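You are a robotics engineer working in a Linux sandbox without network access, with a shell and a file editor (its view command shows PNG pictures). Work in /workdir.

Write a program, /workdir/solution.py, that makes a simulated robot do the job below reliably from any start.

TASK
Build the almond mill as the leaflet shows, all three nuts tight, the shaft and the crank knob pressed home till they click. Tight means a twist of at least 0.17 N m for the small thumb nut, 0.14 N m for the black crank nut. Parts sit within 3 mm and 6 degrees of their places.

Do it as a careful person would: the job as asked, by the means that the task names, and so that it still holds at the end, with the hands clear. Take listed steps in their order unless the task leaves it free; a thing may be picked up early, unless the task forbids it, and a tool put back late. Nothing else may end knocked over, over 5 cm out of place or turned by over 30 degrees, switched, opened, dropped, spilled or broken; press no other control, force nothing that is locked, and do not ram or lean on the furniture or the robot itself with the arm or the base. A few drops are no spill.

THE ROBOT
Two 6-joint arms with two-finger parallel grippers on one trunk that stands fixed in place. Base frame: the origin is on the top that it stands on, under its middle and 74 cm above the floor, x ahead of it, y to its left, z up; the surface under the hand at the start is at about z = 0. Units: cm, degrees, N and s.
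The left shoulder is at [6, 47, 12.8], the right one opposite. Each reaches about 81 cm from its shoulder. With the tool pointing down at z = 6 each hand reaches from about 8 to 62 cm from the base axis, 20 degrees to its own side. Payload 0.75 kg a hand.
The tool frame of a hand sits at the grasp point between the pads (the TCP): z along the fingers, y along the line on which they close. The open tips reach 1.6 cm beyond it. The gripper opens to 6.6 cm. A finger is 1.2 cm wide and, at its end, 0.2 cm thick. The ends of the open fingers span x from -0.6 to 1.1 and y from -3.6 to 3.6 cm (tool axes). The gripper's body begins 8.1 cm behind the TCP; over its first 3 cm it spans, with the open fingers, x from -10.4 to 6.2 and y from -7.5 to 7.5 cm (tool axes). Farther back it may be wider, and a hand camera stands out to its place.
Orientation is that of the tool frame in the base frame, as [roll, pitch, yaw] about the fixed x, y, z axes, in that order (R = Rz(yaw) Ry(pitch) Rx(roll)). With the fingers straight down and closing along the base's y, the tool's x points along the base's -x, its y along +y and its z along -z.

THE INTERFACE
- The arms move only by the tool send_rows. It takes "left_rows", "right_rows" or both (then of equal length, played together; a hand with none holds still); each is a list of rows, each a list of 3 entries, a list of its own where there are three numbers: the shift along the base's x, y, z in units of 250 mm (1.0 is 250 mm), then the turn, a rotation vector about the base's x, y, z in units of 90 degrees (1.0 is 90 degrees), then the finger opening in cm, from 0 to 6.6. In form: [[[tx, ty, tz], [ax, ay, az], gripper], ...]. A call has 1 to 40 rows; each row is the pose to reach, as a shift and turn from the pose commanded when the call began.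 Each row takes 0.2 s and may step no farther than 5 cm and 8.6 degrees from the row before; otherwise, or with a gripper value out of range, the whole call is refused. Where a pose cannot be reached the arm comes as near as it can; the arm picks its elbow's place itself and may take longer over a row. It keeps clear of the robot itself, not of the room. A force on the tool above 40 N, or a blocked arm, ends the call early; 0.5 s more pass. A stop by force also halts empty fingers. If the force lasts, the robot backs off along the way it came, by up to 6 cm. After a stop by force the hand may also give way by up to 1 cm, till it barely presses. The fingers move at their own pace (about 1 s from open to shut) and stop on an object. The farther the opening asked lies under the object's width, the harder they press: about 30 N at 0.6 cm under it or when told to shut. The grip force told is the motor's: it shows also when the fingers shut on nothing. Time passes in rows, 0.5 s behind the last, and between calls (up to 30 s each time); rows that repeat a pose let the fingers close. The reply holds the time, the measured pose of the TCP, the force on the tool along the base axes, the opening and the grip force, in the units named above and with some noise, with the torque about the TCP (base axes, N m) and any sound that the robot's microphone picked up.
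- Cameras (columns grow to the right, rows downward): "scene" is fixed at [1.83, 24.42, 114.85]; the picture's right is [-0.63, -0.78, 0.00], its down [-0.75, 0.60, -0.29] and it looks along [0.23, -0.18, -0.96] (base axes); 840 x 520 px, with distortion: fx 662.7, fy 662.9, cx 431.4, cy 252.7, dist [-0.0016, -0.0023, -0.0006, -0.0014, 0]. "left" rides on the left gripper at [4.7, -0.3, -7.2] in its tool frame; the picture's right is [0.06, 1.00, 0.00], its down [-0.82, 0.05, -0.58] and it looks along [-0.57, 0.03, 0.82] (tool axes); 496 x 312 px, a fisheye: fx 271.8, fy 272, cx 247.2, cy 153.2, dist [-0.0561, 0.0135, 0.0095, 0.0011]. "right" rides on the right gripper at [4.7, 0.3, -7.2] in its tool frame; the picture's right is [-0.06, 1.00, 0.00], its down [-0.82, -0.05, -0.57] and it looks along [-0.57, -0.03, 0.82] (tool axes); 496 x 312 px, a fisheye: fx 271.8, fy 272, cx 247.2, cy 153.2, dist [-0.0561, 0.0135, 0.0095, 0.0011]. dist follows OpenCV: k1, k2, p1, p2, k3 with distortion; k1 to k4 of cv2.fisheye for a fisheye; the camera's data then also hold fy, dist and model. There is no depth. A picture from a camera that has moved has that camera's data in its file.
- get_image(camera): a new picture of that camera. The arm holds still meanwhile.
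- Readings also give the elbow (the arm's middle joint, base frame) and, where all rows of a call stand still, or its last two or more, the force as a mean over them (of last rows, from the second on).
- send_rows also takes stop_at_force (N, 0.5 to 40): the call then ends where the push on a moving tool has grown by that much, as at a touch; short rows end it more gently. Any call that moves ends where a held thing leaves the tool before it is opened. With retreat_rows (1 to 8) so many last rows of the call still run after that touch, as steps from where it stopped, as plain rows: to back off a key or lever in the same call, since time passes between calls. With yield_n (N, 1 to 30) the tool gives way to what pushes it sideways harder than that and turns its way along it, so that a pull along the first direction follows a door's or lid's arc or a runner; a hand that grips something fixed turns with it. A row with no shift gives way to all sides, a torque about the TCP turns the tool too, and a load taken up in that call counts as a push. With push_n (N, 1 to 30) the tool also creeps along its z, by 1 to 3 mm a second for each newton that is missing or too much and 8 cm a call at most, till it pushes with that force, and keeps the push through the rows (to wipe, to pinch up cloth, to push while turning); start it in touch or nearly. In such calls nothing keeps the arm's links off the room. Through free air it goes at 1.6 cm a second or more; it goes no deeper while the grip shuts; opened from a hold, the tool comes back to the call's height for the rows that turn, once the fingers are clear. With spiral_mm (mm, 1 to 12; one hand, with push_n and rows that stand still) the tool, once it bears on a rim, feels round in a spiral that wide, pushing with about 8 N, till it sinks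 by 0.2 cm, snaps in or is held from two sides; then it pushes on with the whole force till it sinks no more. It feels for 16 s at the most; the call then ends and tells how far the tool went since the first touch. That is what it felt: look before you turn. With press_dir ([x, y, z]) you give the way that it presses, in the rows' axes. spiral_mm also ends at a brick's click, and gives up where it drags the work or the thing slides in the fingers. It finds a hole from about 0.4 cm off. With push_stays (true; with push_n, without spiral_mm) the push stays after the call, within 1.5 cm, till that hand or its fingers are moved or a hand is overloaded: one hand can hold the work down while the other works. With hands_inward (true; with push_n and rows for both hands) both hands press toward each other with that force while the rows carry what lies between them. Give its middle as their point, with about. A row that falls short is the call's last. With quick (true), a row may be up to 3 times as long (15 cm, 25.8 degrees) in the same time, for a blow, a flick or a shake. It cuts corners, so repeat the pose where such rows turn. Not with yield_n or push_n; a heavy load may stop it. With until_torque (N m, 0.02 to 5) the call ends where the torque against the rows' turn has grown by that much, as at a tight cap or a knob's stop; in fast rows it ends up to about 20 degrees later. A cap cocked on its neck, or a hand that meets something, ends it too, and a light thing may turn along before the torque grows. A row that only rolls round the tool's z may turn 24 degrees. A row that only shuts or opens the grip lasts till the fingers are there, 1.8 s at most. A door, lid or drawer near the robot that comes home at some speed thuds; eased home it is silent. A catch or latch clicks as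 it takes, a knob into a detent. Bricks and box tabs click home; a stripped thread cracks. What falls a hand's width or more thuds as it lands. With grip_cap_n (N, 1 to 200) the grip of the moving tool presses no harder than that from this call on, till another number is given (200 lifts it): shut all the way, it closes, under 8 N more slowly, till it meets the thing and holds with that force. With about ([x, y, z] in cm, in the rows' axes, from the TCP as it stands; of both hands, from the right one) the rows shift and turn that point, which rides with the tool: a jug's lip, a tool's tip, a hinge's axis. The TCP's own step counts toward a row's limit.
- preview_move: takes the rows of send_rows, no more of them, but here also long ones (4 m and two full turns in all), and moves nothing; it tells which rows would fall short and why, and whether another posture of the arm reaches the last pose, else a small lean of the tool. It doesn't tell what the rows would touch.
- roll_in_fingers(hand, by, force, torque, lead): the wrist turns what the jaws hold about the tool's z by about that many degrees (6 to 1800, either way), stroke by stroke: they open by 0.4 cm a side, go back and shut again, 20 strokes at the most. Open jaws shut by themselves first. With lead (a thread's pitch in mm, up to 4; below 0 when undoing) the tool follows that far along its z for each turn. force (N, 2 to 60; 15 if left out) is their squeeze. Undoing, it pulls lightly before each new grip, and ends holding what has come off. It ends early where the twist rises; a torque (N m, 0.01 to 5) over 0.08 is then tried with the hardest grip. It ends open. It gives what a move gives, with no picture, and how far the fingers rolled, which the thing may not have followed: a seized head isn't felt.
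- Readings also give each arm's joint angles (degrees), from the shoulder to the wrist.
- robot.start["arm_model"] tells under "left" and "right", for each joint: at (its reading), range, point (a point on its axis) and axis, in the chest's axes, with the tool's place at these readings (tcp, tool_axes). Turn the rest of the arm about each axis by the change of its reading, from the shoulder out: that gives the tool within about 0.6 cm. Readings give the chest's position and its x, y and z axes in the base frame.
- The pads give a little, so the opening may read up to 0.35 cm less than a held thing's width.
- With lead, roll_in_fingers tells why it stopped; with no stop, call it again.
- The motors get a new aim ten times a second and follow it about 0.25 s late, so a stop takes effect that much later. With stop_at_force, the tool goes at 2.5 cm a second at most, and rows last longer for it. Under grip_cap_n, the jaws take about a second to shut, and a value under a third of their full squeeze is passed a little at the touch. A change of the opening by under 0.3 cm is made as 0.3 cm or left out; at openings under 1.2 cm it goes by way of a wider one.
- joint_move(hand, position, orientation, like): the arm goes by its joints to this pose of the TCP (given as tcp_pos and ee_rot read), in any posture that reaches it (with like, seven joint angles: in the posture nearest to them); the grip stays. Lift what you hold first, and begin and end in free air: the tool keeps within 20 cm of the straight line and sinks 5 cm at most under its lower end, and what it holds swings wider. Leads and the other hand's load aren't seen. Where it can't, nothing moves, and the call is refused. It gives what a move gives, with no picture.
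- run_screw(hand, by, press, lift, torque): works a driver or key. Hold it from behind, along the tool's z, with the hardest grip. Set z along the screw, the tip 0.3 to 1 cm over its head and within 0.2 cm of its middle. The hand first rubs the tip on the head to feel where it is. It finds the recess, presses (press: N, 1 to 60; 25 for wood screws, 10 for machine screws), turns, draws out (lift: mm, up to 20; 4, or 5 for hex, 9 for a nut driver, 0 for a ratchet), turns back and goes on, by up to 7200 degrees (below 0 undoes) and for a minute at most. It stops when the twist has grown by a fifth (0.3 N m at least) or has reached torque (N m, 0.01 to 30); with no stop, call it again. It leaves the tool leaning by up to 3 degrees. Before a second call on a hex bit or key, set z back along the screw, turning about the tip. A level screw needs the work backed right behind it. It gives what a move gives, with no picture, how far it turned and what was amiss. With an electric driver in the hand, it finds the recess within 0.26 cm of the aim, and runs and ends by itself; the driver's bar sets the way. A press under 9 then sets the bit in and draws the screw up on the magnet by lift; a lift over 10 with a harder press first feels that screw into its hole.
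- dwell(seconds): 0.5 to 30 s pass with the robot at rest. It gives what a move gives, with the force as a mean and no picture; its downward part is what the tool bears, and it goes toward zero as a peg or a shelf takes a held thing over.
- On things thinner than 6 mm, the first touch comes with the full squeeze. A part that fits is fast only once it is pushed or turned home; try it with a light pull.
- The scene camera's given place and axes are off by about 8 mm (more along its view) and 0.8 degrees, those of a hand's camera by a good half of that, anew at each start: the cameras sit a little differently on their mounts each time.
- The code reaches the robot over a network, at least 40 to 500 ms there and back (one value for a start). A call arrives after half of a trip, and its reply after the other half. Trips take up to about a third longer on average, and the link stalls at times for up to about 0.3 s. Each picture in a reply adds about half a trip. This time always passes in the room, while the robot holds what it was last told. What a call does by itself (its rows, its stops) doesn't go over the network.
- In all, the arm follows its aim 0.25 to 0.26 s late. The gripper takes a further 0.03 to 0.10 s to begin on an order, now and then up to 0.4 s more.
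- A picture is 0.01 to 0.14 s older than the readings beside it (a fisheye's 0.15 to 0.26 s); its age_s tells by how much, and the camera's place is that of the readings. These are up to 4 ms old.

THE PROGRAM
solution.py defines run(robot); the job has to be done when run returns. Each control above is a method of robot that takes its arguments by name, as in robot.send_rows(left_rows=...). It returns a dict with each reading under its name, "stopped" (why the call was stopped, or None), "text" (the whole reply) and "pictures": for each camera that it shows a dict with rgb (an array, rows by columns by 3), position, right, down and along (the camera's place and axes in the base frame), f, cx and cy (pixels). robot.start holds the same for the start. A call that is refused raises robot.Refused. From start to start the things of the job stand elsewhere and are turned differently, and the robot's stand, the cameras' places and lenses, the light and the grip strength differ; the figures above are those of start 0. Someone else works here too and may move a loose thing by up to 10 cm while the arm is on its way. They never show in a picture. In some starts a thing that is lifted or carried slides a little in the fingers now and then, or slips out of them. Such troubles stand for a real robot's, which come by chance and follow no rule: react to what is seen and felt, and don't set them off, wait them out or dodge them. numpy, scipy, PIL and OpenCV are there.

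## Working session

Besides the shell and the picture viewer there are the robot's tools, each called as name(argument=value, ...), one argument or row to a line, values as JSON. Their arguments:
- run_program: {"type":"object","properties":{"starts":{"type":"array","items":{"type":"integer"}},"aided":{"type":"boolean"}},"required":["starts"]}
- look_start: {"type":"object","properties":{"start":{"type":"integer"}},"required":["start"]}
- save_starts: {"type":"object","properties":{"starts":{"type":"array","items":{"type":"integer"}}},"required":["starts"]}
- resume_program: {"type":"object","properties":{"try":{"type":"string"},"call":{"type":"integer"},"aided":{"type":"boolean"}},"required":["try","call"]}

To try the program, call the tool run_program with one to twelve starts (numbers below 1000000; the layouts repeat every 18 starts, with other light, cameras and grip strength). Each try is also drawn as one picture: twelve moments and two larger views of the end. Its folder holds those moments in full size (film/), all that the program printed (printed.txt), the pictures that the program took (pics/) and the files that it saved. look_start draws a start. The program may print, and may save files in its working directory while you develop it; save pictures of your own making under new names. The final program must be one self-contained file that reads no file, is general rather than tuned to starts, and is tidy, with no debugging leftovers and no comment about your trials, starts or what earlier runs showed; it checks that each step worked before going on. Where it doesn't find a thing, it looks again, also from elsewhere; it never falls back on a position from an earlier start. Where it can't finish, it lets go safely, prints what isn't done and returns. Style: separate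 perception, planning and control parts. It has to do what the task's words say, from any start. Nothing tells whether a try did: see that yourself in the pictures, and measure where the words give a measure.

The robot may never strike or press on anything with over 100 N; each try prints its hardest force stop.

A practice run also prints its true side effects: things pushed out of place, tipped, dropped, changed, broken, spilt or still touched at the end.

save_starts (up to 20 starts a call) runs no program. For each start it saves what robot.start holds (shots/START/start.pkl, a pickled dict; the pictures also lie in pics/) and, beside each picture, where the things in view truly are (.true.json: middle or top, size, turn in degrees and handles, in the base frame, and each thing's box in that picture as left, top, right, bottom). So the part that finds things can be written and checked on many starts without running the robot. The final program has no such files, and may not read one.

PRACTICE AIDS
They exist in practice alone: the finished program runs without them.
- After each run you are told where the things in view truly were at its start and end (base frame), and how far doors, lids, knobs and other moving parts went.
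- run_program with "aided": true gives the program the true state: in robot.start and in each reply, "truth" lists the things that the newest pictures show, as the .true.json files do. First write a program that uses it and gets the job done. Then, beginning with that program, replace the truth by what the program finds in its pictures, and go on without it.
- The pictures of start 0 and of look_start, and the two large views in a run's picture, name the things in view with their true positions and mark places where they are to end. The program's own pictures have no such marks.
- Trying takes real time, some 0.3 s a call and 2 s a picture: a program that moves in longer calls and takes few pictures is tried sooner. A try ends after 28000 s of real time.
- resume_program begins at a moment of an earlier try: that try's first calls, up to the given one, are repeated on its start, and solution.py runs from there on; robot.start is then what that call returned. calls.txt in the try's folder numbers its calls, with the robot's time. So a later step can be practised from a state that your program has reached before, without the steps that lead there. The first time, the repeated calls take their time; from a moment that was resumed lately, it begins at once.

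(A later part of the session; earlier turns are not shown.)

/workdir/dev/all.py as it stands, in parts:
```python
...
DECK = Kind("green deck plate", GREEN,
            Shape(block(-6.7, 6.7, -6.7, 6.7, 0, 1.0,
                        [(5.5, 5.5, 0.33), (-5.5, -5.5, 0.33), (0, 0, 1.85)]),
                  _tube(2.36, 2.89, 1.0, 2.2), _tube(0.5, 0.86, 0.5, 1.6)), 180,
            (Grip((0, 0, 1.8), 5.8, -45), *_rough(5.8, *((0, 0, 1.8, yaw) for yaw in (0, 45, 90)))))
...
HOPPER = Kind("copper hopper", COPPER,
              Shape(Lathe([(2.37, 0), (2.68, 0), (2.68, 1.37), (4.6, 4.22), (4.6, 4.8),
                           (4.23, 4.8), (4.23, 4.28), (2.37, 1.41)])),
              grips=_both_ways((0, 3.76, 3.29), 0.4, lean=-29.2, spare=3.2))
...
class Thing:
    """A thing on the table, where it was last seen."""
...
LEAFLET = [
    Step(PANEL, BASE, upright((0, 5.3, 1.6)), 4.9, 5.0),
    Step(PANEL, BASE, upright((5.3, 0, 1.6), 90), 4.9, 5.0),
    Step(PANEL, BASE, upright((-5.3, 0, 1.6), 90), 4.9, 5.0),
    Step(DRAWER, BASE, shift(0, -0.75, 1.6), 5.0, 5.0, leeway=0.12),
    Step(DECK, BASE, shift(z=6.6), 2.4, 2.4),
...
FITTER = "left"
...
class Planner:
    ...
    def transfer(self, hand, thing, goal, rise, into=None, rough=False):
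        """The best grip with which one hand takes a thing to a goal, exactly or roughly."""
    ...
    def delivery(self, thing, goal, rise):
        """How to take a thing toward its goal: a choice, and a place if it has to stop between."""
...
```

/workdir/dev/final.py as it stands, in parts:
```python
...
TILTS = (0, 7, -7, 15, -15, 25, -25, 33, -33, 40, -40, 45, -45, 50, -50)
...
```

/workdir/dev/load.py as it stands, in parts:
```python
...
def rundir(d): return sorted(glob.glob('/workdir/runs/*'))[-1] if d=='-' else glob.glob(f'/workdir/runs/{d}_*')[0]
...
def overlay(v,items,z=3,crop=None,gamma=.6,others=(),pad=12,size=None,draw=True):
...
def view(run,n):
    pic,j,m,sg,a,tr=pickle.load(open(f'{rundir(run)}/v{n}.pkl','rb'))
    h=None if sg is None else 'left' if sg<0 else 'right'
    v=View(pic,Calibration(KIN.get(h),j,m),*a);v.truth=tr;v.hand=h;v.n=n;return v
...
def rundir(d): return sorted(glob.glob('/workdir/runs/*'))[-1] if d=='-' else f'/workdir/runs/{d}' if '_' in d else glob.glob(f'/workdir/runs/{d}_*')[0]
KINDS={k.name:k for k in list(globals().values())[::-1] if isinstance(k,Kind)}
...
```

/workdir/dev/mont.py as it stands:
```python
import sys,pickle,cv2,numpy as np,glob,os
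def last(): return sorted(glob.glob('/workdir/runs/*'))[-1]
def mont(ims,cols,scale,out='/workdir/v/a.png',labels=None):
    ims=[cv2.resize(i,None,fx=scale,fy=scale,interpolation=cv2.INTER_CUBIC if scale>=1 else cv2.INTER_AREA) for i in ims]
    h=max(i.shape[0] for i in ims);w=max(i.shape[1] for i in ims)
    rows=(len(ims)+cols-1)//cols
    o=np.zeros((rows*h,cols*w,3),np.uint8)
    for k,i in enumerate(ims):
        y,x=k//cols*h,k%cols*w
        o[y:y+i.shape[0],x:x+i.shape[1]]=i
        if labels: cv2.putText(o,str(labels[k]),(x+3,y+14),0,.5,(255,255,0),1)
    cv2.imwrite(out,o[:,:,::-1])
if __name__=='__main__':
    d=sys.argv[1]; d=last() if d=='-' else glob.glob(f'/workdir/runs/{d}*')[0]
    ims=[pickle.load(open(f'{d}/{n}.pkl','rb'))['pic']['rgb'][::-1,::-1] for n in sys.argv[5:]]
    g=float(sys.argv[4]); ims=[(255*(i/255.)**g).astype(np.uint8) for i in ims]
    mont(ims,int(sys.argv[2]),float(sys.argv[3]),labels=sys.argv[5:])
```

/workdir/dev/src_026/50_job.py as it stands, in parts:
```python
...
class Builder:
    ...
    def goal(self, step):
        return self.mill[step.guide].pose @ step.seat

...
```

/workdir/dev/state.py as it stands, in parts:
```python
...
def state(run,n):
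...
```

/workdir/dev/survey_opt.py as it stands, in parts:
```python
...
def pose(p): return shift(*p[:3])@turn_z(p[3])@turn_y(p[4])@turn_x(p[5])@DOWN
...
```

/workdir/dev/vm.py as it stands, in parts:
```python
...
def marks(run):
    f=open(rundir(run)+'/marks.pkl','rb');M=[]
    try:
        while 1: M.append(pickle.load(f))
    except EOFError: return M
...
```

View /workdir/runs/050_start125/film.png

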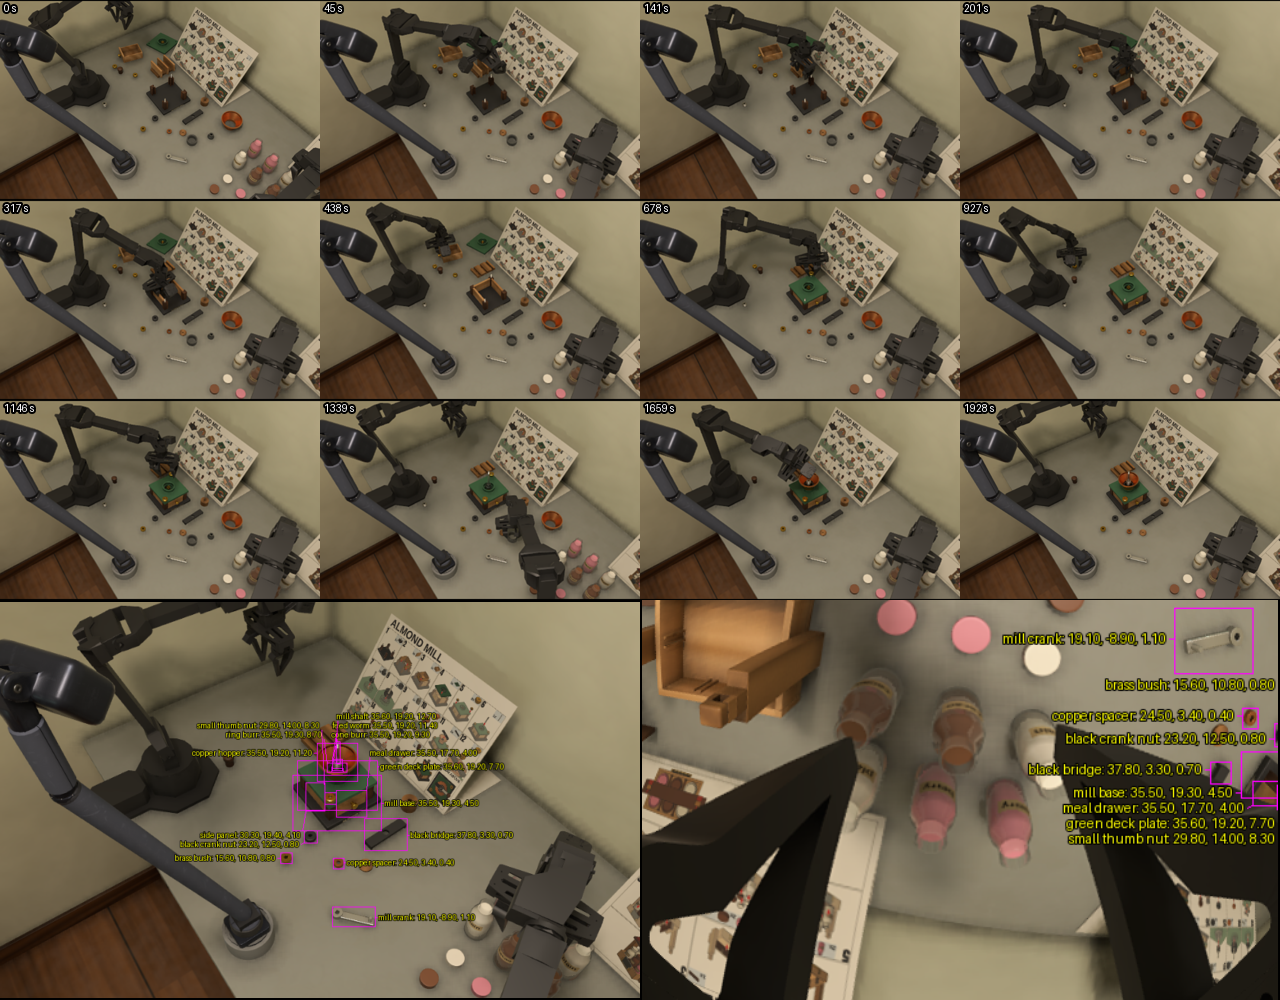

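```bash
cd /workdir/dev; sed -n 1,250p src/30_plan.py; sed -n 1,60p src/17_parts.py; cat state.py load.py
```

```text
# ======================================================================================
# PLANNING
# ======================================================================================

FARTHEST = 0.985
# How far arm and hand may stand out sideways beyond the shoulder, where no camera looks.
OVERHANG = 11.5
# With its hand nearer to the shoulder than this, the robot may find its own body in the way.
NEAREST = 19.0
# The radius and the height of the room round an arm's stand that the robot keeps fingers out of.
KEEP_OUT = 12.0, 8.8
# How far before a thing a level hand stops to look at it.
STANDOFF = 6.0
# The cost from which on a hand would surely run into something.
HOPELESS = 25.0
FITTER = "left"
TILTS = (0, 7, -7, 15, -15, 25, -25, 33, -33, 40, -40, 45, -45, 50, -50)


@dataclass
class Choice:
    """A grip with its tilt, the tool's pose for it, and how much speaks against it.

    into: the kind as which the thing is to be put down.
    placing: the tool's pose in that kind's axes.
    """

    cost: float
    hand: str
    grip: Grip
    tilt: float
    tool: np.ndarray
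    into: Kind = None
    placing: np.ndarray = None

    @property
    def stance(self):
        """The tool's pose in the part's axes."""
        return self.grip.tool(self.tilt)


NO_CHOICE = Choice(np.inf, None, None, 0, None)


class Planner:
    """Chooses grips, places and ways that the arms reach and that touch nothing."""

    def __init__(self, kinematics, things):
        self.kinematics, self.things = kinematics, things
        self.clutter = lambda points: np.zeros(len(points))
        self.berth, self.failures = NEAREST + 0.5, []

    def widen_berth(self):
        """Keeps a hand that is on its way farther from the shoulder from now on."""
        self.berth = min(self.berth + 1, NEAREST + 4)

    def posture_cost(self, hand, tool, roll=100):
        arm = self.kinematics[hand]
        angles = arm.solve(tool)
        if angles is None:
            return np.inf
        room = np.minimum(angles - arm.limits[:, 0], arm.limits[:, 1] - angles)
        stretch = norm(arm.wrist(tool)) / (arm.upper + arm.fore)
        if (room.min() < 5 or stretch > FARTHEST or angles[4] < 15 or abs(angles[3]) > roll
                or abs(angles[0]) > 130 or angles[2] > 152 or arm.hand_gap(tool) < NEAREST - 2
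                or max(arm.overhang(angles), arm.hand_overhang(tool)) > OVERHANG):
            return np.inf
        return (max(0, stretch - 0.89) ** 2 * 400 + max(0, 35 - angles[4]) / 20
                + max(0, 20 - room.min()) / 15 + abs(angles[5]) / 400 + abs(angles[3]) / 200
                + max(0, arm.overhang(angles) - OVERHANG + 2) / 2
                + max(0, NEAREST - arm.hand_gap(tool)) ** 2 / 2)

    def contact_cost(self, points, margin, ignored=()):
        """Grows as the points come nearer than the margin to a thing."""
        gaps = []
        for thing in self.things:
            shape, pose = thing.body
            near = norm(points[:, :2] - pose[:2, 3]) < shape.radius + margin + 1
            if near.any() and thing not in ignored:
                gaps.append(shape.clearance(apply(inverse(pose), points[near])).min())
        return float(np.sum(np.maximum(0, 1 - np.array(gaps) / margin) ** 2))

    def obstruction(self, tools, points, margin, ignored=()):
        """How much things and clutter are in the way of points that ride through tool poses."""
        swept = np.vstack([apply(tool, points) for tool in tools])
        return self.contact_cost(swept, margin, ignored) + self.clutter(swept).max()

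    def tool_cost(self, hand, tool, opening, rise, ignored=()):
        """What speaks against a tool pose and against the way straight up from it."""
        cost = max(self.posture_cost(hand, tool), self.posture_cost(hand, raised(tool, rise)))
        if not np.isfinite(cost):
            return cost
        body, roots, fingers = (apply(tool, points) for points in (
            HAND_POINTS, both_fingers(FINGER_ROOT, opening), both_fingers(FINGER_POINTS, opening)))
        worked_on = self.mill_under(apply(tool, PAD))
        low = fingers[fingers[:, 2] < KEEP_OUT[1]] - self.kinematics[hand].shoulder
        cost += 4 * (KEEP_OUT[0] - norm(low[:, :2])).max(initial=0) ** 2
        return (cost + 8 * self.contact_cost(body, 2.0, worked_on)
                + 2 * self.contact_cost(body, 0.1)
                + 8 * self.contact_cost(roots, 1.8, [*ignored, *worked_on])
                + 3 * self.contact_cost(fingers, 0.8, [*ignored, *worked_on])
                + 6 * max(0, 1.5 - body[:, 2].min()) ** 2
                + 6 * self.clutter(np.vstack([body, fingers])).max()
                + 2 * sum(norm(apply(tool, HAND_POINTS[0]) - apply(failure, HAND_POINTS[0])) < 4
                          for failure in self.failures))

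    def mill_under(self, point):
        """The mill's parts, if the point is over its base."""
        mill = [thing for thing in self.things if thing.fitted]
        over = any(np.abs(apply(inverse(thing.pose), point)[:2]).max() < BASE.shape.high[0]
                   for thing in mill if thing.kind is BASE)
        return mill if over else []

    def best_turn(self, hand, kind, pose, held, opening, rise, ignored=()):
        """The best tool pose, with its cost, among the turns that leave a part looking alike."""
        tools = [pose @ turn_z(yaw) @ held for yaw in range(0, 360, kind.period or 15)]
        return min(((self.tool_cost(hand, tool, opening, rise, ignored), tool) for tool in tools),
                   key=first)

    def transfer(self, hand, thing, goal, rise, into=None, rough=False):
        """The best grip with which one hand takes a thing to a goal, exactly or roughly."""
        best, into, tilt_cost = NO_CHOICE, into or thing.kind, 0.05 if rough else 0.12
        grips = [grip for grip in thing.kind.grips if rough or not grip.rough]
        for tilt, grip in itertools.product(TILTS, grips):
            held = grip.tool(tilt)
            placing = into.lie @ inverse(thing.kind.lie) @ held
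            steepest = max(abs(tilt), tilt_of(placing @ DOWN))
            cost = steepest * tilt_cost + 2 * grip.rough if steepest < max(TILTS) + 1 else np.inf
            if cost < best.cost:
                taking, tool = self.best_turn(hand, thing.kind, thing.pose, held, grip.opening,
                                              4.0, [thing])
                cost += taking
            if cost < best.cost:
                cost += self.best_turn(hand, into, goal, placing, grip.slack, rise, [thing])[0]
            if cost < best.cost:
                best = Choice(cost, hand, grip, tilt, tool, into, placing)
        return best

    def pinch(self, thing, grip, guide):
        """The best way for a level hand to take a thing and its guide between its fingers."""
        best = NO_CHOICE
        for hand, lean, yaw in itertools.product(HANDS, (90, -90), range(0, 360, 10)):
            grip = replace(grip, lean=lean, yaw=yaw)
            tool = thing.pose @ grip.tool(0)
            way = [tool @ shift(z=-back) for back in (0, STANDOFF / 2, STANDOFF)]
            cost = max(self.posture_cost(hand, pose, roll=150)
                       for pose in (*way, raised(way[-1], 8)))
            if cost < best.cost:
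                cost += 8 * self.obstruction(way, OPEN_HAND, 1.5, [thing, guide])
            if cost < best.cost:
                best = Choice(cost, hand, grip, 0, tool)
        return best

    def free_spots(self, thing, hand, into):
        """Points where a hand can set a thing down for the fitting hand, the best first."""
        spots = np.array([(*thing.middle[:2], 0)]
                         + [(x, y, 0) for x in range(14, 46, 2) for y in range(-8, 46, 2)])
        shape, room = into.shape, np.full(len(spots), 5.0)
        radius = norm(shape.hull[:, :2] - shape.middle[:2]).max()
        for other in self.things:
            if other is not thing:
                gaps = clearance([other.body], spots + UP / 2)
                room = np.minimum(room, gaps - radius - min(other.kind.shape.height, 10) / 4)
        reaches = np.array([norm(spots[:, :2] - self.kinematics[name].shoulder[:2])
                            for name in (hand, FITTER)])
        costs = (norm(spots - thing.pose[:3, 3]) / 15 + (5 - room) ** 2 / 5
                 + np.maximum(0, np.abs(reaches - 43) - 11).sum(0))
        costs[0] *= into is thing.kind
        usable = (room > 0) & (self.clutter(spots) < 0.1)
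        while usable.any():
            spot = spots[np.where(usable, costs, np.inf).argmin()]
            usable &= norm(spots - spot) > 4
            yield spot

    def stagings(self, thing, into):
        """Ways to set a thing down on a free place, each as a cost, a choice and a pose."""
        fallen, least = thing.kind.righted is not None, np.inf
        yaws = yaw_of(thing.pose) + np.arange(0, into.period * fallen or 1, 45)
        for rank, *spots in zip(range(10 if fallen else 4),
                                *(self.free_spots(thing, hand, into) for hand in HANDS)):
            if least <= rank:
                break
            for (hand, spot), yaw in itertools.product(zip(HANDS, spots), yaws):
                pose = upright(spot, yaw) @ shift(*-into.shape.middle[:2])
                choice = self.transfer(hand, thing, pose, 3.0, into, rough=True)
                least = min(least, choice.cost + 0.3 * rank)
                yield choice.cost + 0.3 * rank, choice, pose

    def staging(self, thing):
        """A choice and a free place that bring a thing nearer to how the fitting hand takes it."""
        options = self.stagings(thing, thing.kind.righted or thing.kind)
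        return min(options, key=first, default=(np.inf, NO_CHOICE, None))[1:]

    def delivery(self, thing, goal, rise):
        """How to take a thing toward its goal: a choice, and a place if it has to stop between."""
        if thing.kind.righted:
            return self.righting(thing, goal, rise)
        direct = self.transfer(FITTER, thing, goal, rise)
        if direct.cost > (6 if thing.kind is PANEL else 0.8) and thing.kind is not SHAFT:
            staged, spot = self.staging(thing)
            if np.isfinite(staged.cost):
                second = self.transfer(FITTER, Thing(thing.kind, spot), goal, rise)
                if staged.cost + second.cost + 0.5 < direct.cost:
                    return staged, spot
        return direct, None

    def righting(self, thing, goal, rise):
        """The delivery of a fallen part; where it is hard to turn, it is first laid elsewhere."""
        into, later = thing.kind.righted, copy(self)
        later.things = [other for other in self.things if other is not thing]

        def cost_at(pose):
            laid = Thing(thing.kind, pose)
            if into is SHAFT:
                return later.transfer(FITTER, laid, goal, rise, into, rough=True).cost
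            return min(later.transfer(hand, laid, pose, 3, into, rough=True).cost for hand in HANDS)

        if into is SHAFT:
            choice, spot = self.transfer(FITTER, thing, goal, rise, into, rough=True), None
        else:
            choice, spot = self.staging(thing)
        options = [(choice.cost + 5 * (tilt_of(thing.pose) > 8), choice, spot)]
        if options[0][0] > 5:
            options += [(cost + cost_at(pose) + 1, choice, pose)
                        for cost, choice, pose in self.stagings(thing, thing.kind)
                        if cost < HOPELESS]
        return min(options, key=first)[1:]

    def hemmed_in(self, base):
        """The loose parts that would be hard to get at beside the mill, as it is by their step."""
        seats, later = {BASE: base.pose}, copy(self)
        for step in LEAFLET:
            for thing in self.things:
                if (thing.kind is step.kind and not thing.kind.rest
                        and flat_distance(thing.pose, base.pose) < 18):
                    then, now = (planner.staging(thing)[0].cost for planner in (later, self))
                    if then > max(3, now + 1.5):
                        yield thing
            seats[step.kind] = seats[step.guide] @ step.seat
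            later.things = later.things + [Thing(step.kind, seats[step.kind])]

    def slide(self, base):
        """A post by which to draw the base nearer, and the shift; none if it stands near enough."""
        arm = self.kinematics[FITTER]
        posts = sorted((base.pose @ shift(x, y) for x in (-5.3, 5.3) for y in (-5.3, 5.3)),
                       key=lambda post: norm(post[:3, 3] - arm.shoulder))
        if norm(arm.wrist(raised(posts[-1] @ DOWN, 10))) < 0.955 * (arm.upper + arm.fore):
            return None, None
        toward = unit((arm.shoulder - base.pose[:3, 3]) * (1, 1, 0))
        foot = apply(base.pose, grid(((-7.8, 7.8), (-7.8, 7.8), (0.5, 0.5)), 0.8))
@dataclass(frozen=True)
class Grip:
    """A way to hold a part: where the pads meet it, and how the tool stands there.

    rough: it serves only to move the part about the table.
    """

    point: tuple
    width: float
    yaw: float = 0.0
    lean: float = 0.0
    spare: float = 1.6
    rough: bool = False

    @property
    def opening(self):
        return min(WIDEST, self.width + self.spare)

    @property
    def slack(self):
        """The opening at which the fingers have let go, and can rise straight up."""
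        return self.opening if self.lean else self.width + 0.9

    def tool(self, tilt):
        """The tool's pose in the part's axes, tilted about the line on which it closes."""
        sink = 0.6 * np.cos(np.radians(tilt)) + 0.55 * abs(np.sin(np.radians(tilt))) - 0.6
        return (shift(*self.point) @ turn_z(self.yaw) @ turn_x(self.lean) @ shift(z=sink)
                @ turn_y(-tilt) @ DOWN @ shift(*-PAD))


@dataclass(frozen=True, eq=False)
class Kind:
    """A kind of thing.

    period: the turn after which it looks the same; 0 if it is round.
    rest: how deep it stands in the rest without which it would fall over.
    lie: for a part that has fallen over, its own pose in the axes of the place where it lies.
    righted: the kind that such a part becomes as a hand turns it toward upright.
    """

    name: str
    look: tuple
    shape: Shape
    period: float = 0
    grips: tuple = ()
    rest: float = 0.0
    lie: np.ndarray = field(default_factory=shift)
    righted: "Kind" = None

    @property
    def standing(self):
        return self.righted.standing if self.righted else self


def _base_shape():
    front = [(4.3, 4.3), (4.84, 4.3), (4.84, 4.78), (5.76, 4.78), (5.76, 4.3), (6.3, 4.3),
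             (6.3, 6.3), (4.3, 6.3)]
    back = front + [(4.3, 5.76), (4.78, 5.76), (4.78, 4.84), (4.3, 4.84)]
    posts = [Prism(np.array(back if y > 0 else front) * (x, y), 1.6, 6.6)
             for x in (-1, 1) for y in (-1, 1)]
from load import *
def state(run,n):
    fs=sorted(glob.glob(rundir(run)+'/state_*.pkl'),key=lambda f:int(f.split('_')[-1][:-4]))
    f=[f for f in fs if int(f.split('_')[-1][:-4])<=n][-1];d=pickle.load(open(f,'rb'))
    things=[];parts={}
    for nm,p,ft,m,lo,hi in d['things']:
        t=Thing(KINDS.get(nm) or Kind(nm,SILVER,Shape(block(lo[0],hi[0],lo[1],hi[1],lo[2],hi[2]))),p,ft);things.append(t)
        if m: parts[t.kind]=t
    P=Planner(KIN,things);c=P.clutter=Clutter.__new__(Clutter);c.heights=d['clutter']
    return P,things,parts,d
def gaps(things,tool,opening):
    for nm,pts in(('body',HAND_POINTS),('fing',both_fingers(FINGER_POINTS,opening))):
        w=apply(tool,pts);o=[]
        for t in things:
            c=t.kind.shape.clearance(apply(inverse(t.pose),w));o.append((round(float(c.min()),2),t.kind.name,pts[c.argmin()].round(1).tolist()))
        print('  ',nm,sorted(o)[:3])
if __name__=='__main__':
  for a in sys.argv[1:]:
    run,n=a.split(':');n=int(n);P,things,parts,d=state(run,n);v=view(run,n);print(a,v.hand,v.tool[:3,3],v.angles);gaps(things,v.tool,v.opening)
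import os
os.environ.setdefault('OMP_NUM_THREADS','1')
import glob,pickle,sys,time,json
exec(compile(''.join(open(f).read() for f in sorted(glob.glob('/workdir/dev/src/*.py'))),'/workdir/dev/all.py','exec'))
open('/workdir/dev/all.py','w').write(''.join(open(f).read() for f in sorted(glob.glob('/workdir/dev/src/*.py'))))
from mont import mont
np.set_printoptions(precision=2,suppress=True,linewidth=170)
ST=pickle.load(open('/workdir/shots/0/start.pkl','rb'))
KIN={h:Kinematics(ST['arm_model'][h],np.array([0,0,12.8])) for h in HANDS}
def rundir(d): return sorted(glob.glob('/workdir/runs/*'))[-1] if d=='-' else glob.glob(f'/workdir/runs/{d}_*')[0]
def oldview(run,name,cal=None):
    d=pickle.load(open(f'{rundir(run)}/{name}.pkl','rb'));h=d['cam']
    if h=='scene': return View(d['pic'],Calibration())
    q=KIN[h].angles(d[h+'_joint angles'])
    v=View(d['pic'],cal[h] if cal else Calibration(KIN[h]),q,make_pose(d[h+'_tcp_pos'],KIN[h].forward(q)[:3,:3]),d[h+'_gripper_width']);v.hand=h;v.name=name
    return v
def overlay(v,items,z=3,crop=None,gamma=.6,others=(),pad=12,size=None,draw=True):
    im=(255*(v.rgb/255.)**gamma).astype(np.uint8);P=[]
    for sh,T in items: P.append(outline(v,sh,T,[o for o in list(items)+list(others) if o[1] is not T],spacing=3).pixels)
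    x0=y0=0
    if crop is not None:
        a=v.project(apply(items[crop][1],items[crop][0].hull));c=(a.min(0)+a.max(0))/2;r=min((a.max(0)-a.min(0)).max()/2+pad,156)
        x0,y0=np.clip(c-r,0,v.size-2*r).astype(int);im=im[y0:y0+int(2*r),x0:x0+int(2*r)]
        if size: z=size/im.shape[0]
    im=cv2.resize(im,None,fx=z,fy=z,interpolation=cv2.INTER_CUBIC)
    for p,col in zip(P if draw else [],itertools.cycle([(255,0,0),(0,255,255),(255,0,255),(0,0,255)])):
        for u in p: cv2.circle(im,tuple(np.rint(((u-(x0,y0)+.5)*z-.5)*8).astype(int).tolist()),5,col,-1,cv2.LINE_AA,3)
    return im[::-1,::-1]
def view(run,n):
    pic,j,m,sg,a,tr=pickle.load(open(f'{rundir(run)}/v{n}.pkl','rb'))
    h=None if sg is None else 'left' if sg<0 else 'right'
    v=View(pic,Calibration(KIN.get(h),j,m),*a);v.truth=tr;v.hand=h;v.n=n;return v
def views(run): return [view(run,n) for n in sorted(int(os.path.basename(f)[1:-4]) for f in glob.glob(rundir(run)+'/v*.pkl'))]
def rundir(d): return sorted(glob.glob('/workdir/runs/*'))[-1] if d=='-' else f'/workdir/runs/{d}' if '_' in d else glob.glob(f'/workdir/runs/{d}_*')[0]
KINDS={k.name:k for k in list(globals().values())[::-1] if isinstance(k,Kind)}
KINDS.update({k.name+'#%d'%i:k for i,k in enumerate(FALLEN)})
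def true_pose(t):
    k=KINDS[t['name']];return upright(t['centre'],t['yaw'])@shift(*-(np.array((0,-.8,2.35)) if k is DRAWER else k.shape.middle))
def truths(V):
    D={(t['name'],tuple(t['centre'])):t for v in V for t in v.truth if t['name'] in KINDS};out=[]
    for t in D.values():
        P=true_pose(t);k=KINDS[t['name']];P[2,3]=.4 if k in(PANEL,SHAFT) else 0;out.append(Thing(k,P))
    return out
def survey(run):
    V=views(run);cal={h:Calibration(KIN[h],*c) for h,c in pickle.load(open(rundir(run)+'/cal.pkl','rb')).items()}
    for v in V:
        if v.hand: v.calibrate(cal[v.hand])
    return V,cal
def dots(im,u,col=(255,0,0),z=1,r=1):
    im=np.ascontiguousarray(im)
    for p in u: cv2.circle(im,tuple(np.rint(((p+.5)*z-.5)*8).astype(int).tolist()),int(8*r),col,-1,cv2.LINE_AA,3)
    return im
def calls(run):
    f=open(rundir(run)+'/calls.pkl','rb');M=[]
    try:
        while 1: M.append(pickle.load(f))
    except EOFError: return M
def jac(k,q):
    T=k.forward(q);J=[]
    for d in 1e-3*np.eye(6):
        U=k.forward(q+d);J.append(np.r_[(U-T)[:3,3]/100/np.radians(1e-3),rotation_between(T,U)/1e-3])
    return np.array(J)
def log(*a): pass
def mark(*a): pass
def truth(*a): pass
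def show(*a): pass
def wrap(angle, period=360.0): return (angle + period / 2) % period - period / 2
```

```bash
cd /workdir/dev; nproc; cat > t2.py <<'EOF'
from state import *
import load
from multiprocessing import Pool
step=LEAFLET[11]
def one(run):
    f=glob.glob(rundir(run)+'/state_11_*.pkl')
    if not f: return run+' none'
    P,things,parts,d=state(run,int(f[0].split('_')[-1][:-4]))
    t=[t for t in things if t.kind is HOPPER][0];goal=parts[DECK].pose@step.seat
    out=[run,str(t.pose[:2,3]),str(goal[:2,3])]
    full=load.TILTS
    for T in (full,(0,7,-7)):
        load.TILTS=T
        c,s=P.delivery(t,goal,step.rise+2.5)
        out.append('| %s %.1f tilt %s'%(c.hand,c.cost,c.tilt))
        if s is not None:
            c2=P.transfer(FITTER,Thing(HOPPER,s),goal,step.rise+2.5);out.append('-> %s %.1f tilt %s'%(s[:2,3],c2.cost,c2.tilt))
    load.TILTS=full
    return ' '.join(out)
runs={}
for r in sorted(glob.glob('/workdir/runs/0[34]*/state_11_*.pkl')):
    n=r.split('/')[-2];runs[int(n.split('start')[1])%18]=n
with Pool(8) as p:
    for l in p.map(one,list(runs.values())): print(l)
EOF
time python3 t2.py
cat > t3.py <<'EOF'
from load import *
f=open('/workdir/runs/050_start125/marks.pkl','rb');M=[]
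try:
    while 1: M.append(pickle.load(f))
except EOFError: pass
ims=[]
for n in (905,909,912,996,999,1064):
    m=[m for m in M if m[0]==n and m[1]=='copper hopper'][-1]
    ims.append(overlay(view('050_start125',n),[(HOPPER.shape,m[2])],z=1.3))
from PIL import Image
Image.fromarray(np.vstack([np.hstack(ims[:3]),np.hstack(ims[3:])])).save('/workdir/v/a.png')
EOF
python3 t3.py
```

```text
2
048_start108 [ 53.83 -20.15] [35.07  9.62] | right 1.8 tilt 0 -> [14.  8.] 3.9 tilt 0 | None inf tilt 0
048_start113 [ 46.95 -18.54] [33.42  9.6 ] | right 1.8 tilt 0 -> [20. -4.] 4.0 tilt 7 | None inf tilt 0
040_start80 [ 34.19 -17.16] [30.27  6.23] | left 5.2 tilt 15 | None inf tilt 0
040_start81 [ 38.   -21.91] [30.76  6.74] | right 1.9 tilt 0 -> [16. -6.] 4.2 tilt 0 | None inf tilt 0
048_start118 [ 37.51 -19.63] [32.67 10.94] | right 1.9 tilt 0 -> [16. -6.] 3.9 tilt 0 | None inf tilt 0
030_start29 [ 41.18 -19.9 ] [34.62  9.59] | right 1.9 tilt 0 -> [16.  6.] 3.9 tilt 0 | None inf tilt 0
040_start84 [ 43.97 -23.91] [38.03 12.52] | right 1.9 tilt -7 -> [18.  0.] 3.9 tilt 0 | None inf tilt 0
048_start121 [34.51 -5.94] [36.45 12.3 ] | left 3.9 tilt 0 | None inf tilt 0
041_start87 [15.18 -3.01] [34.53  9.59] | left 3.9 tilt 0 | None inf tilt 0
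048_start124 [ 41.62 -12.54] [35.15  9.87] | left 4.8 tilt 7 | None inf tilt 0
048_start125 [ 48.55 -10.02] [35.52 18.95] | left 5.7 tilt 25 | None inf tilt 0
048_start111 [ 36.51 -29.55] [28.61  7.04] | right 1.9 tilt -7 -> [14. -6.] 4.4 tilt 0 | None inf tilt 0
040_start78 [ 45.89 -23.43] [32.39  9.85] | right 1.9 tilt 0 -> [16. -4.] 4.0 tilt 0 | None inf tilt 0
040_start79 [ 45.15 -14.03] [36.6  11.14] | right 1.8 tilt 0 -> [20. -4.] 3.9 tilt 0 | None inf tilt 0
041_start86 [ 42.21 -13.33] [38.68 12.52] | left 5.3 tilt 25 | None inf tilt 0
048_start109 [ 54.87 -20.63] [28.04 13.27] | right 1.8 tilt 0 -> [16. -6.] 3.9 tilt 0 | None inf tilt 0
048_start110 [ 45.55 -16.18] [34.41 10.  ] | right 1.9 tilt 0 -> [14. -6.] 3.9 tilt 0 | None inf tilt 0
048_start112 [ 39.5  -19.58] [27.84  5.68] | right 1.9 tilt 0 -> [14. -6.] 4.5 tilt 0 | None inf tilt 0
real	0m27.020s
user	0m52.164s
sys	0m0.126s
```

View /workdir/v/a.png

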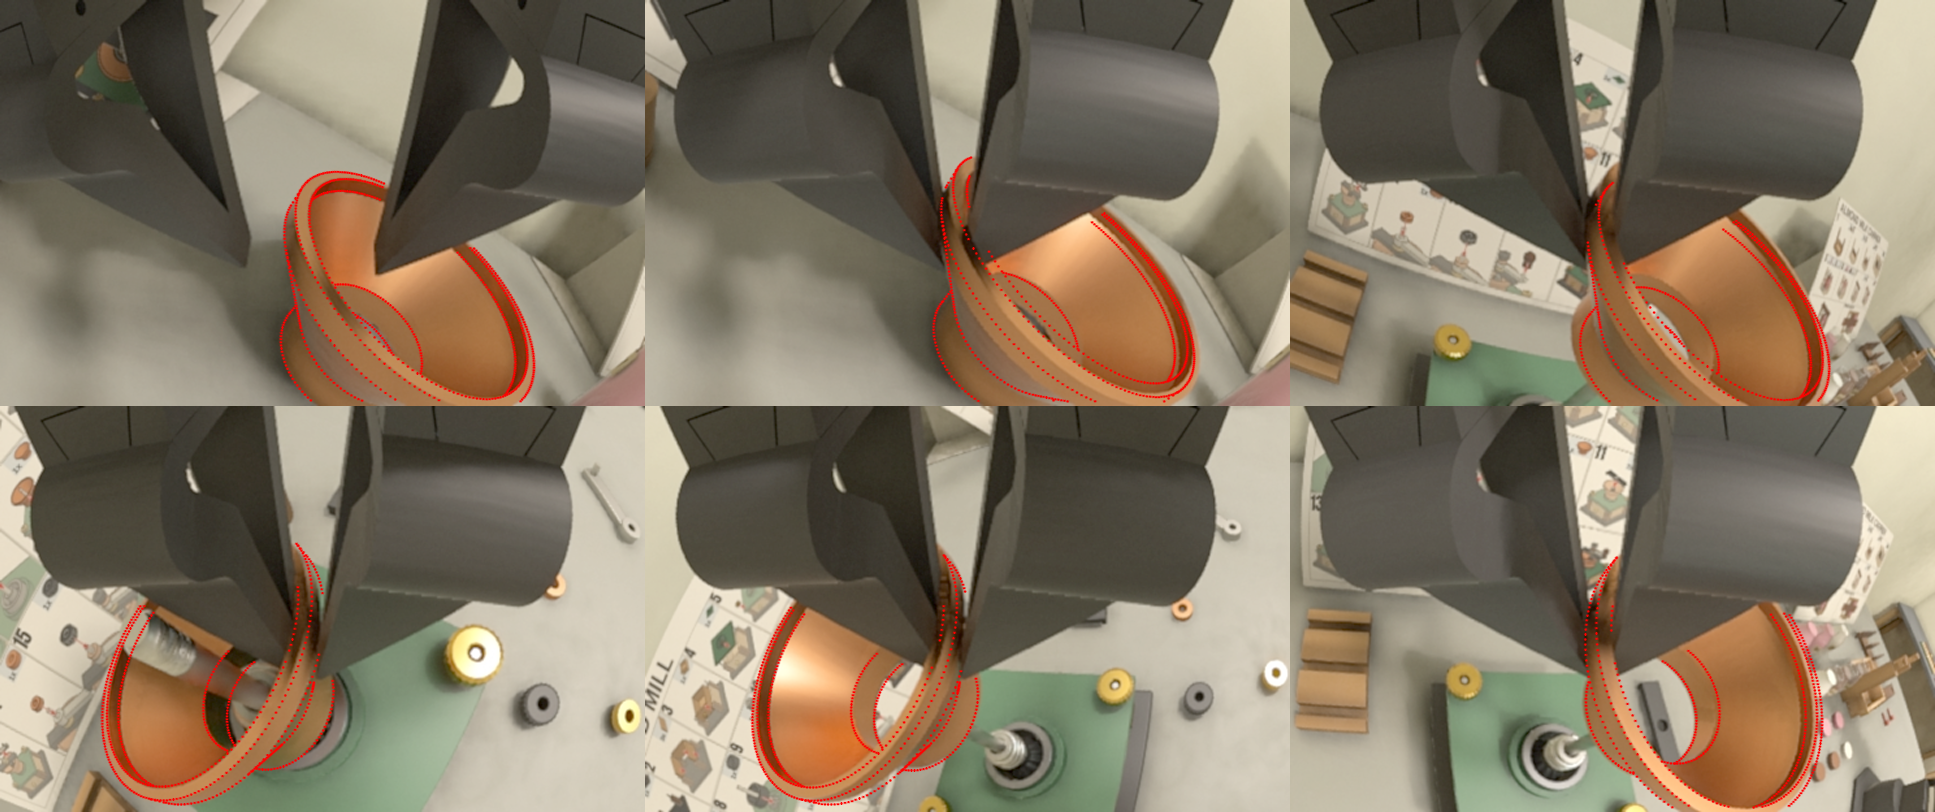

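```bash
cd /workdir/dev; python3 - <<'EOF'
p='src/30_plan.py';s=open(p).read()
a="""            cost = steepest * tilt_cost + 2 * grip.rough if steepest < max(TILTS) + 1 else np.inf
"""
b=a+"""            if grip.lean and not rough:
                # Fingers that cross a curved wall aslant twist the part as they shut.
                cost += 0.2 * abs(tilt)
"""
assert s.count(a)==1;open(p,'w').write(s.replace(a,b))
EOF
sed -i 's/for T in (full,(0,7,-7))/for T in (full,)/' t2.py; python3 t2.py
python3 -c "
from load import *
print([k.name for k in KINDS.values() if not k.righted and any(g.lean and not g.rough for g in k.grips)])"
python3 mkfinal.py; grep -nE 'log\(|mark\(|truth|checkpoint|open\(|pickle|#D|trial|earlier' final.py; grep -n '#' final.py | grep -v '====' | cut -c1-140; head -30 final.py
```

```text
048_start108 [ 53.83 -20.15] [35.07  9.62] | right 1.8 tilt 0 -> [14.  8.] 3.9 tilt 0
048_start113 [ 46.95 -18.54] [33.42  9.6 ] | right 1.8 tilt 0 -> [20. -4.] 4.2 tilt 0
040_start80 [ 34.19 -17.16] [30.27  6.23] | left 5.4 tilt 0
040_start81 [ 38.   -21.91] [30.76  6.74] | right 1.9 tilt 0 -> [16. -6.] 4.2 tilt 0
048_start118 [ 37.51 -19.63] [32.67 10.94] | right 1.9 tilt 0 -> [16. -6.] 3.9 tilt 0
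030_start29 [ 41.18 -19.9 ] [34.62  9.59] | right 1.9 tilt 0 -> [16.  6.] 3.9 tilt 0
040_start84 [ 43.97 -23.91] [38.03 12.52] | right 1.9 tilt -7 -> [18.  0.] 3.9 tilt 0
048_start121 [34.51 -5.94] [36.45 12.3 ] | left 3.9 tilt 0
041_start87 [15.18 -3.01] [34.53  9.59] | left 3.9 tilt 0
048_start124 [ 41.62 -12.54] [35.15  9.87] | left 4.9 tilt 0
048_start125 [ 48.55 -10.02] [35.52 18.95] | right 1.8 tilt 0 -> [16.  2.] 3.9 tilt 0
048_start111 [ 36.51 -29.55] [28.61  7.04] | right 1.9 tilt -7 -> [14. -6.] 4.4 tilt 0
040_start78 [ 45.89 -23.43] [32.39  9.85] | right 1.9 tilt 0 -> [16. -4.] 4.0 tilt 0
040_start79 [ 45.15 -14.03] [36.6  11.14] | right 1.8 tilt 0 -> [20. -4.] 3.9 tilt 0
041_start86 [ 42.21 -13.33] [38.68 12.52] | left 5.5 tilt 0
048_start109 [ 54.87 -20.63] [28.04 13.27] | right 1.8 tilt 0 -> [16. -6.] 3.9 tilt 0
048_start110 [ 45.55 -16.18] [34.41 10.  ] | right 1.9 tilt 0 -> [14. -6.] 3.9 tilt 0
048_start112 [ 39.5  -19.58] [27.84  5.68] | right 1.9 tilt 0 -> [14. -6.] 4.5 tilt 0
['copper hopper']
139990 2973 long>110: [] n>100: 0
812:        red, green, blue = np.moveaxis(np.log(smooth + 20), 2, 0)
22:# GEOMETRY AND MODELS
363:# One finger in the tool's axes, with y counted outward from its pad: its blade, its root,
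364:# and the three edges that its own camera sees against the background.
377:# The hand behind the fingers as boxes (x, y and z ranges): rail, motor, and the two cameras.
491:# Looks from above: how much lighter, redder and yellower than the table.
554:# Rests are found together with the parts that stand in them.
608:# How high above the table the pads have to be when the hand is tilted far.
611:# The parts that are broad enough to come to rest aslant on a smaller one.
672:# Degrees by which the crank hangs down in the play that its nut leaves.
699:# PERCEPTION
1412:# PLANNING
1416:# How far arm and hand may stand out sideways beyond the shoulder, where no camera looks.
1418:# With its hand nearer to the shoulder than this, the robot may find its own body in the way.
1420:# The radius and the height of the room round an arm's stand that the robot keeps fingers out of.
1422:# How far before a thing a level hand stops to look at it.
1424:# The cost from which on a hand would surely run into something.
1540:                # Fingers that cross a curved wall aslant twist the part as they shut.
1756:# CONTROL
1759:# Half the angle through which each joint's aim moves before its friction gives way.
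1761:# Degrees by which shoulder and elbow give way for each cm that the wrist lies out from them.
1763:# The share of a joint's shortfall that is made up for in its next move.
1765:# N m for each radian that a joint is kept from its aim.
1767:# N cm of the shoulder's friction that show in the force read while the arm sinks.
2104:        # The robot leaves out very small steps; a swing of the waist's aim within its play
2105:        # makes it take them.
2223:    # N m of the wrist's own friction that show in the twist read, and the allowance for its noise.
2289:# THE JOB
2292:# Tool poses whose pictures cover the table and, between them, turn every joint.
2306:# Where to try a part that does not go in at once, in cm: a spiral like a sunflower's.
2837:                # A nut stays up on its thread, so this is the part that looks like it.
"""Builds the almond mill of the leaflet with two soft arms and their hand cameras.

The file has five parts: geometry and models, perception, planning, control, and the job.
Lengths are in cm, angles in degrees, and poses are 4 x 4 matrices in the robot's base frame.
"""
import itertools
from collections import Counter
from contextlib import suppress
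from copy import copy
from dataclasses import dataclass, field, replace
from functools import cached_property

import cv2
import numpy as np
from numpy.linalg import inv as inverse
from scipy.ndimage import map_coordinates
from scipy.optimize import linear_sum_assignment
from scipy.spatial import ConvexHull
from scipy.spatial.transform import Rotation

# ======================================================================================
# GEOMETRY AND MODELS
# ======================================================================================

HANDS = ("left", "right")
UP = np.array([0.0, 0.0, 1.0])
DOWN = np.diag([-1.0, 1.0, -1.0, 1.0])


def first(option):
```

```bash
cd /workdir/dev; cp final.py ../solution.py; cp -r src src_051; python3 -c "import ast;ast.parse(open('/workdir/solution.py').read())"; cd /tmp && python3 -c "
import importlib.util as u
s=u.spec_from_file_location('s','/workdir/solution.py');m=u.module_from_spec(s);import sys;sys.modules['s']=m;sys.dont_write_bytecode=True;s.loader.exec_module(m);print(m.run)"; md5sum /workdir/solution.py
```

```text
<function run at 0x7fb9c6ef4ea0>
d4c57f950ef044877aa86b312fceed3f  /workdir/solution.py
```

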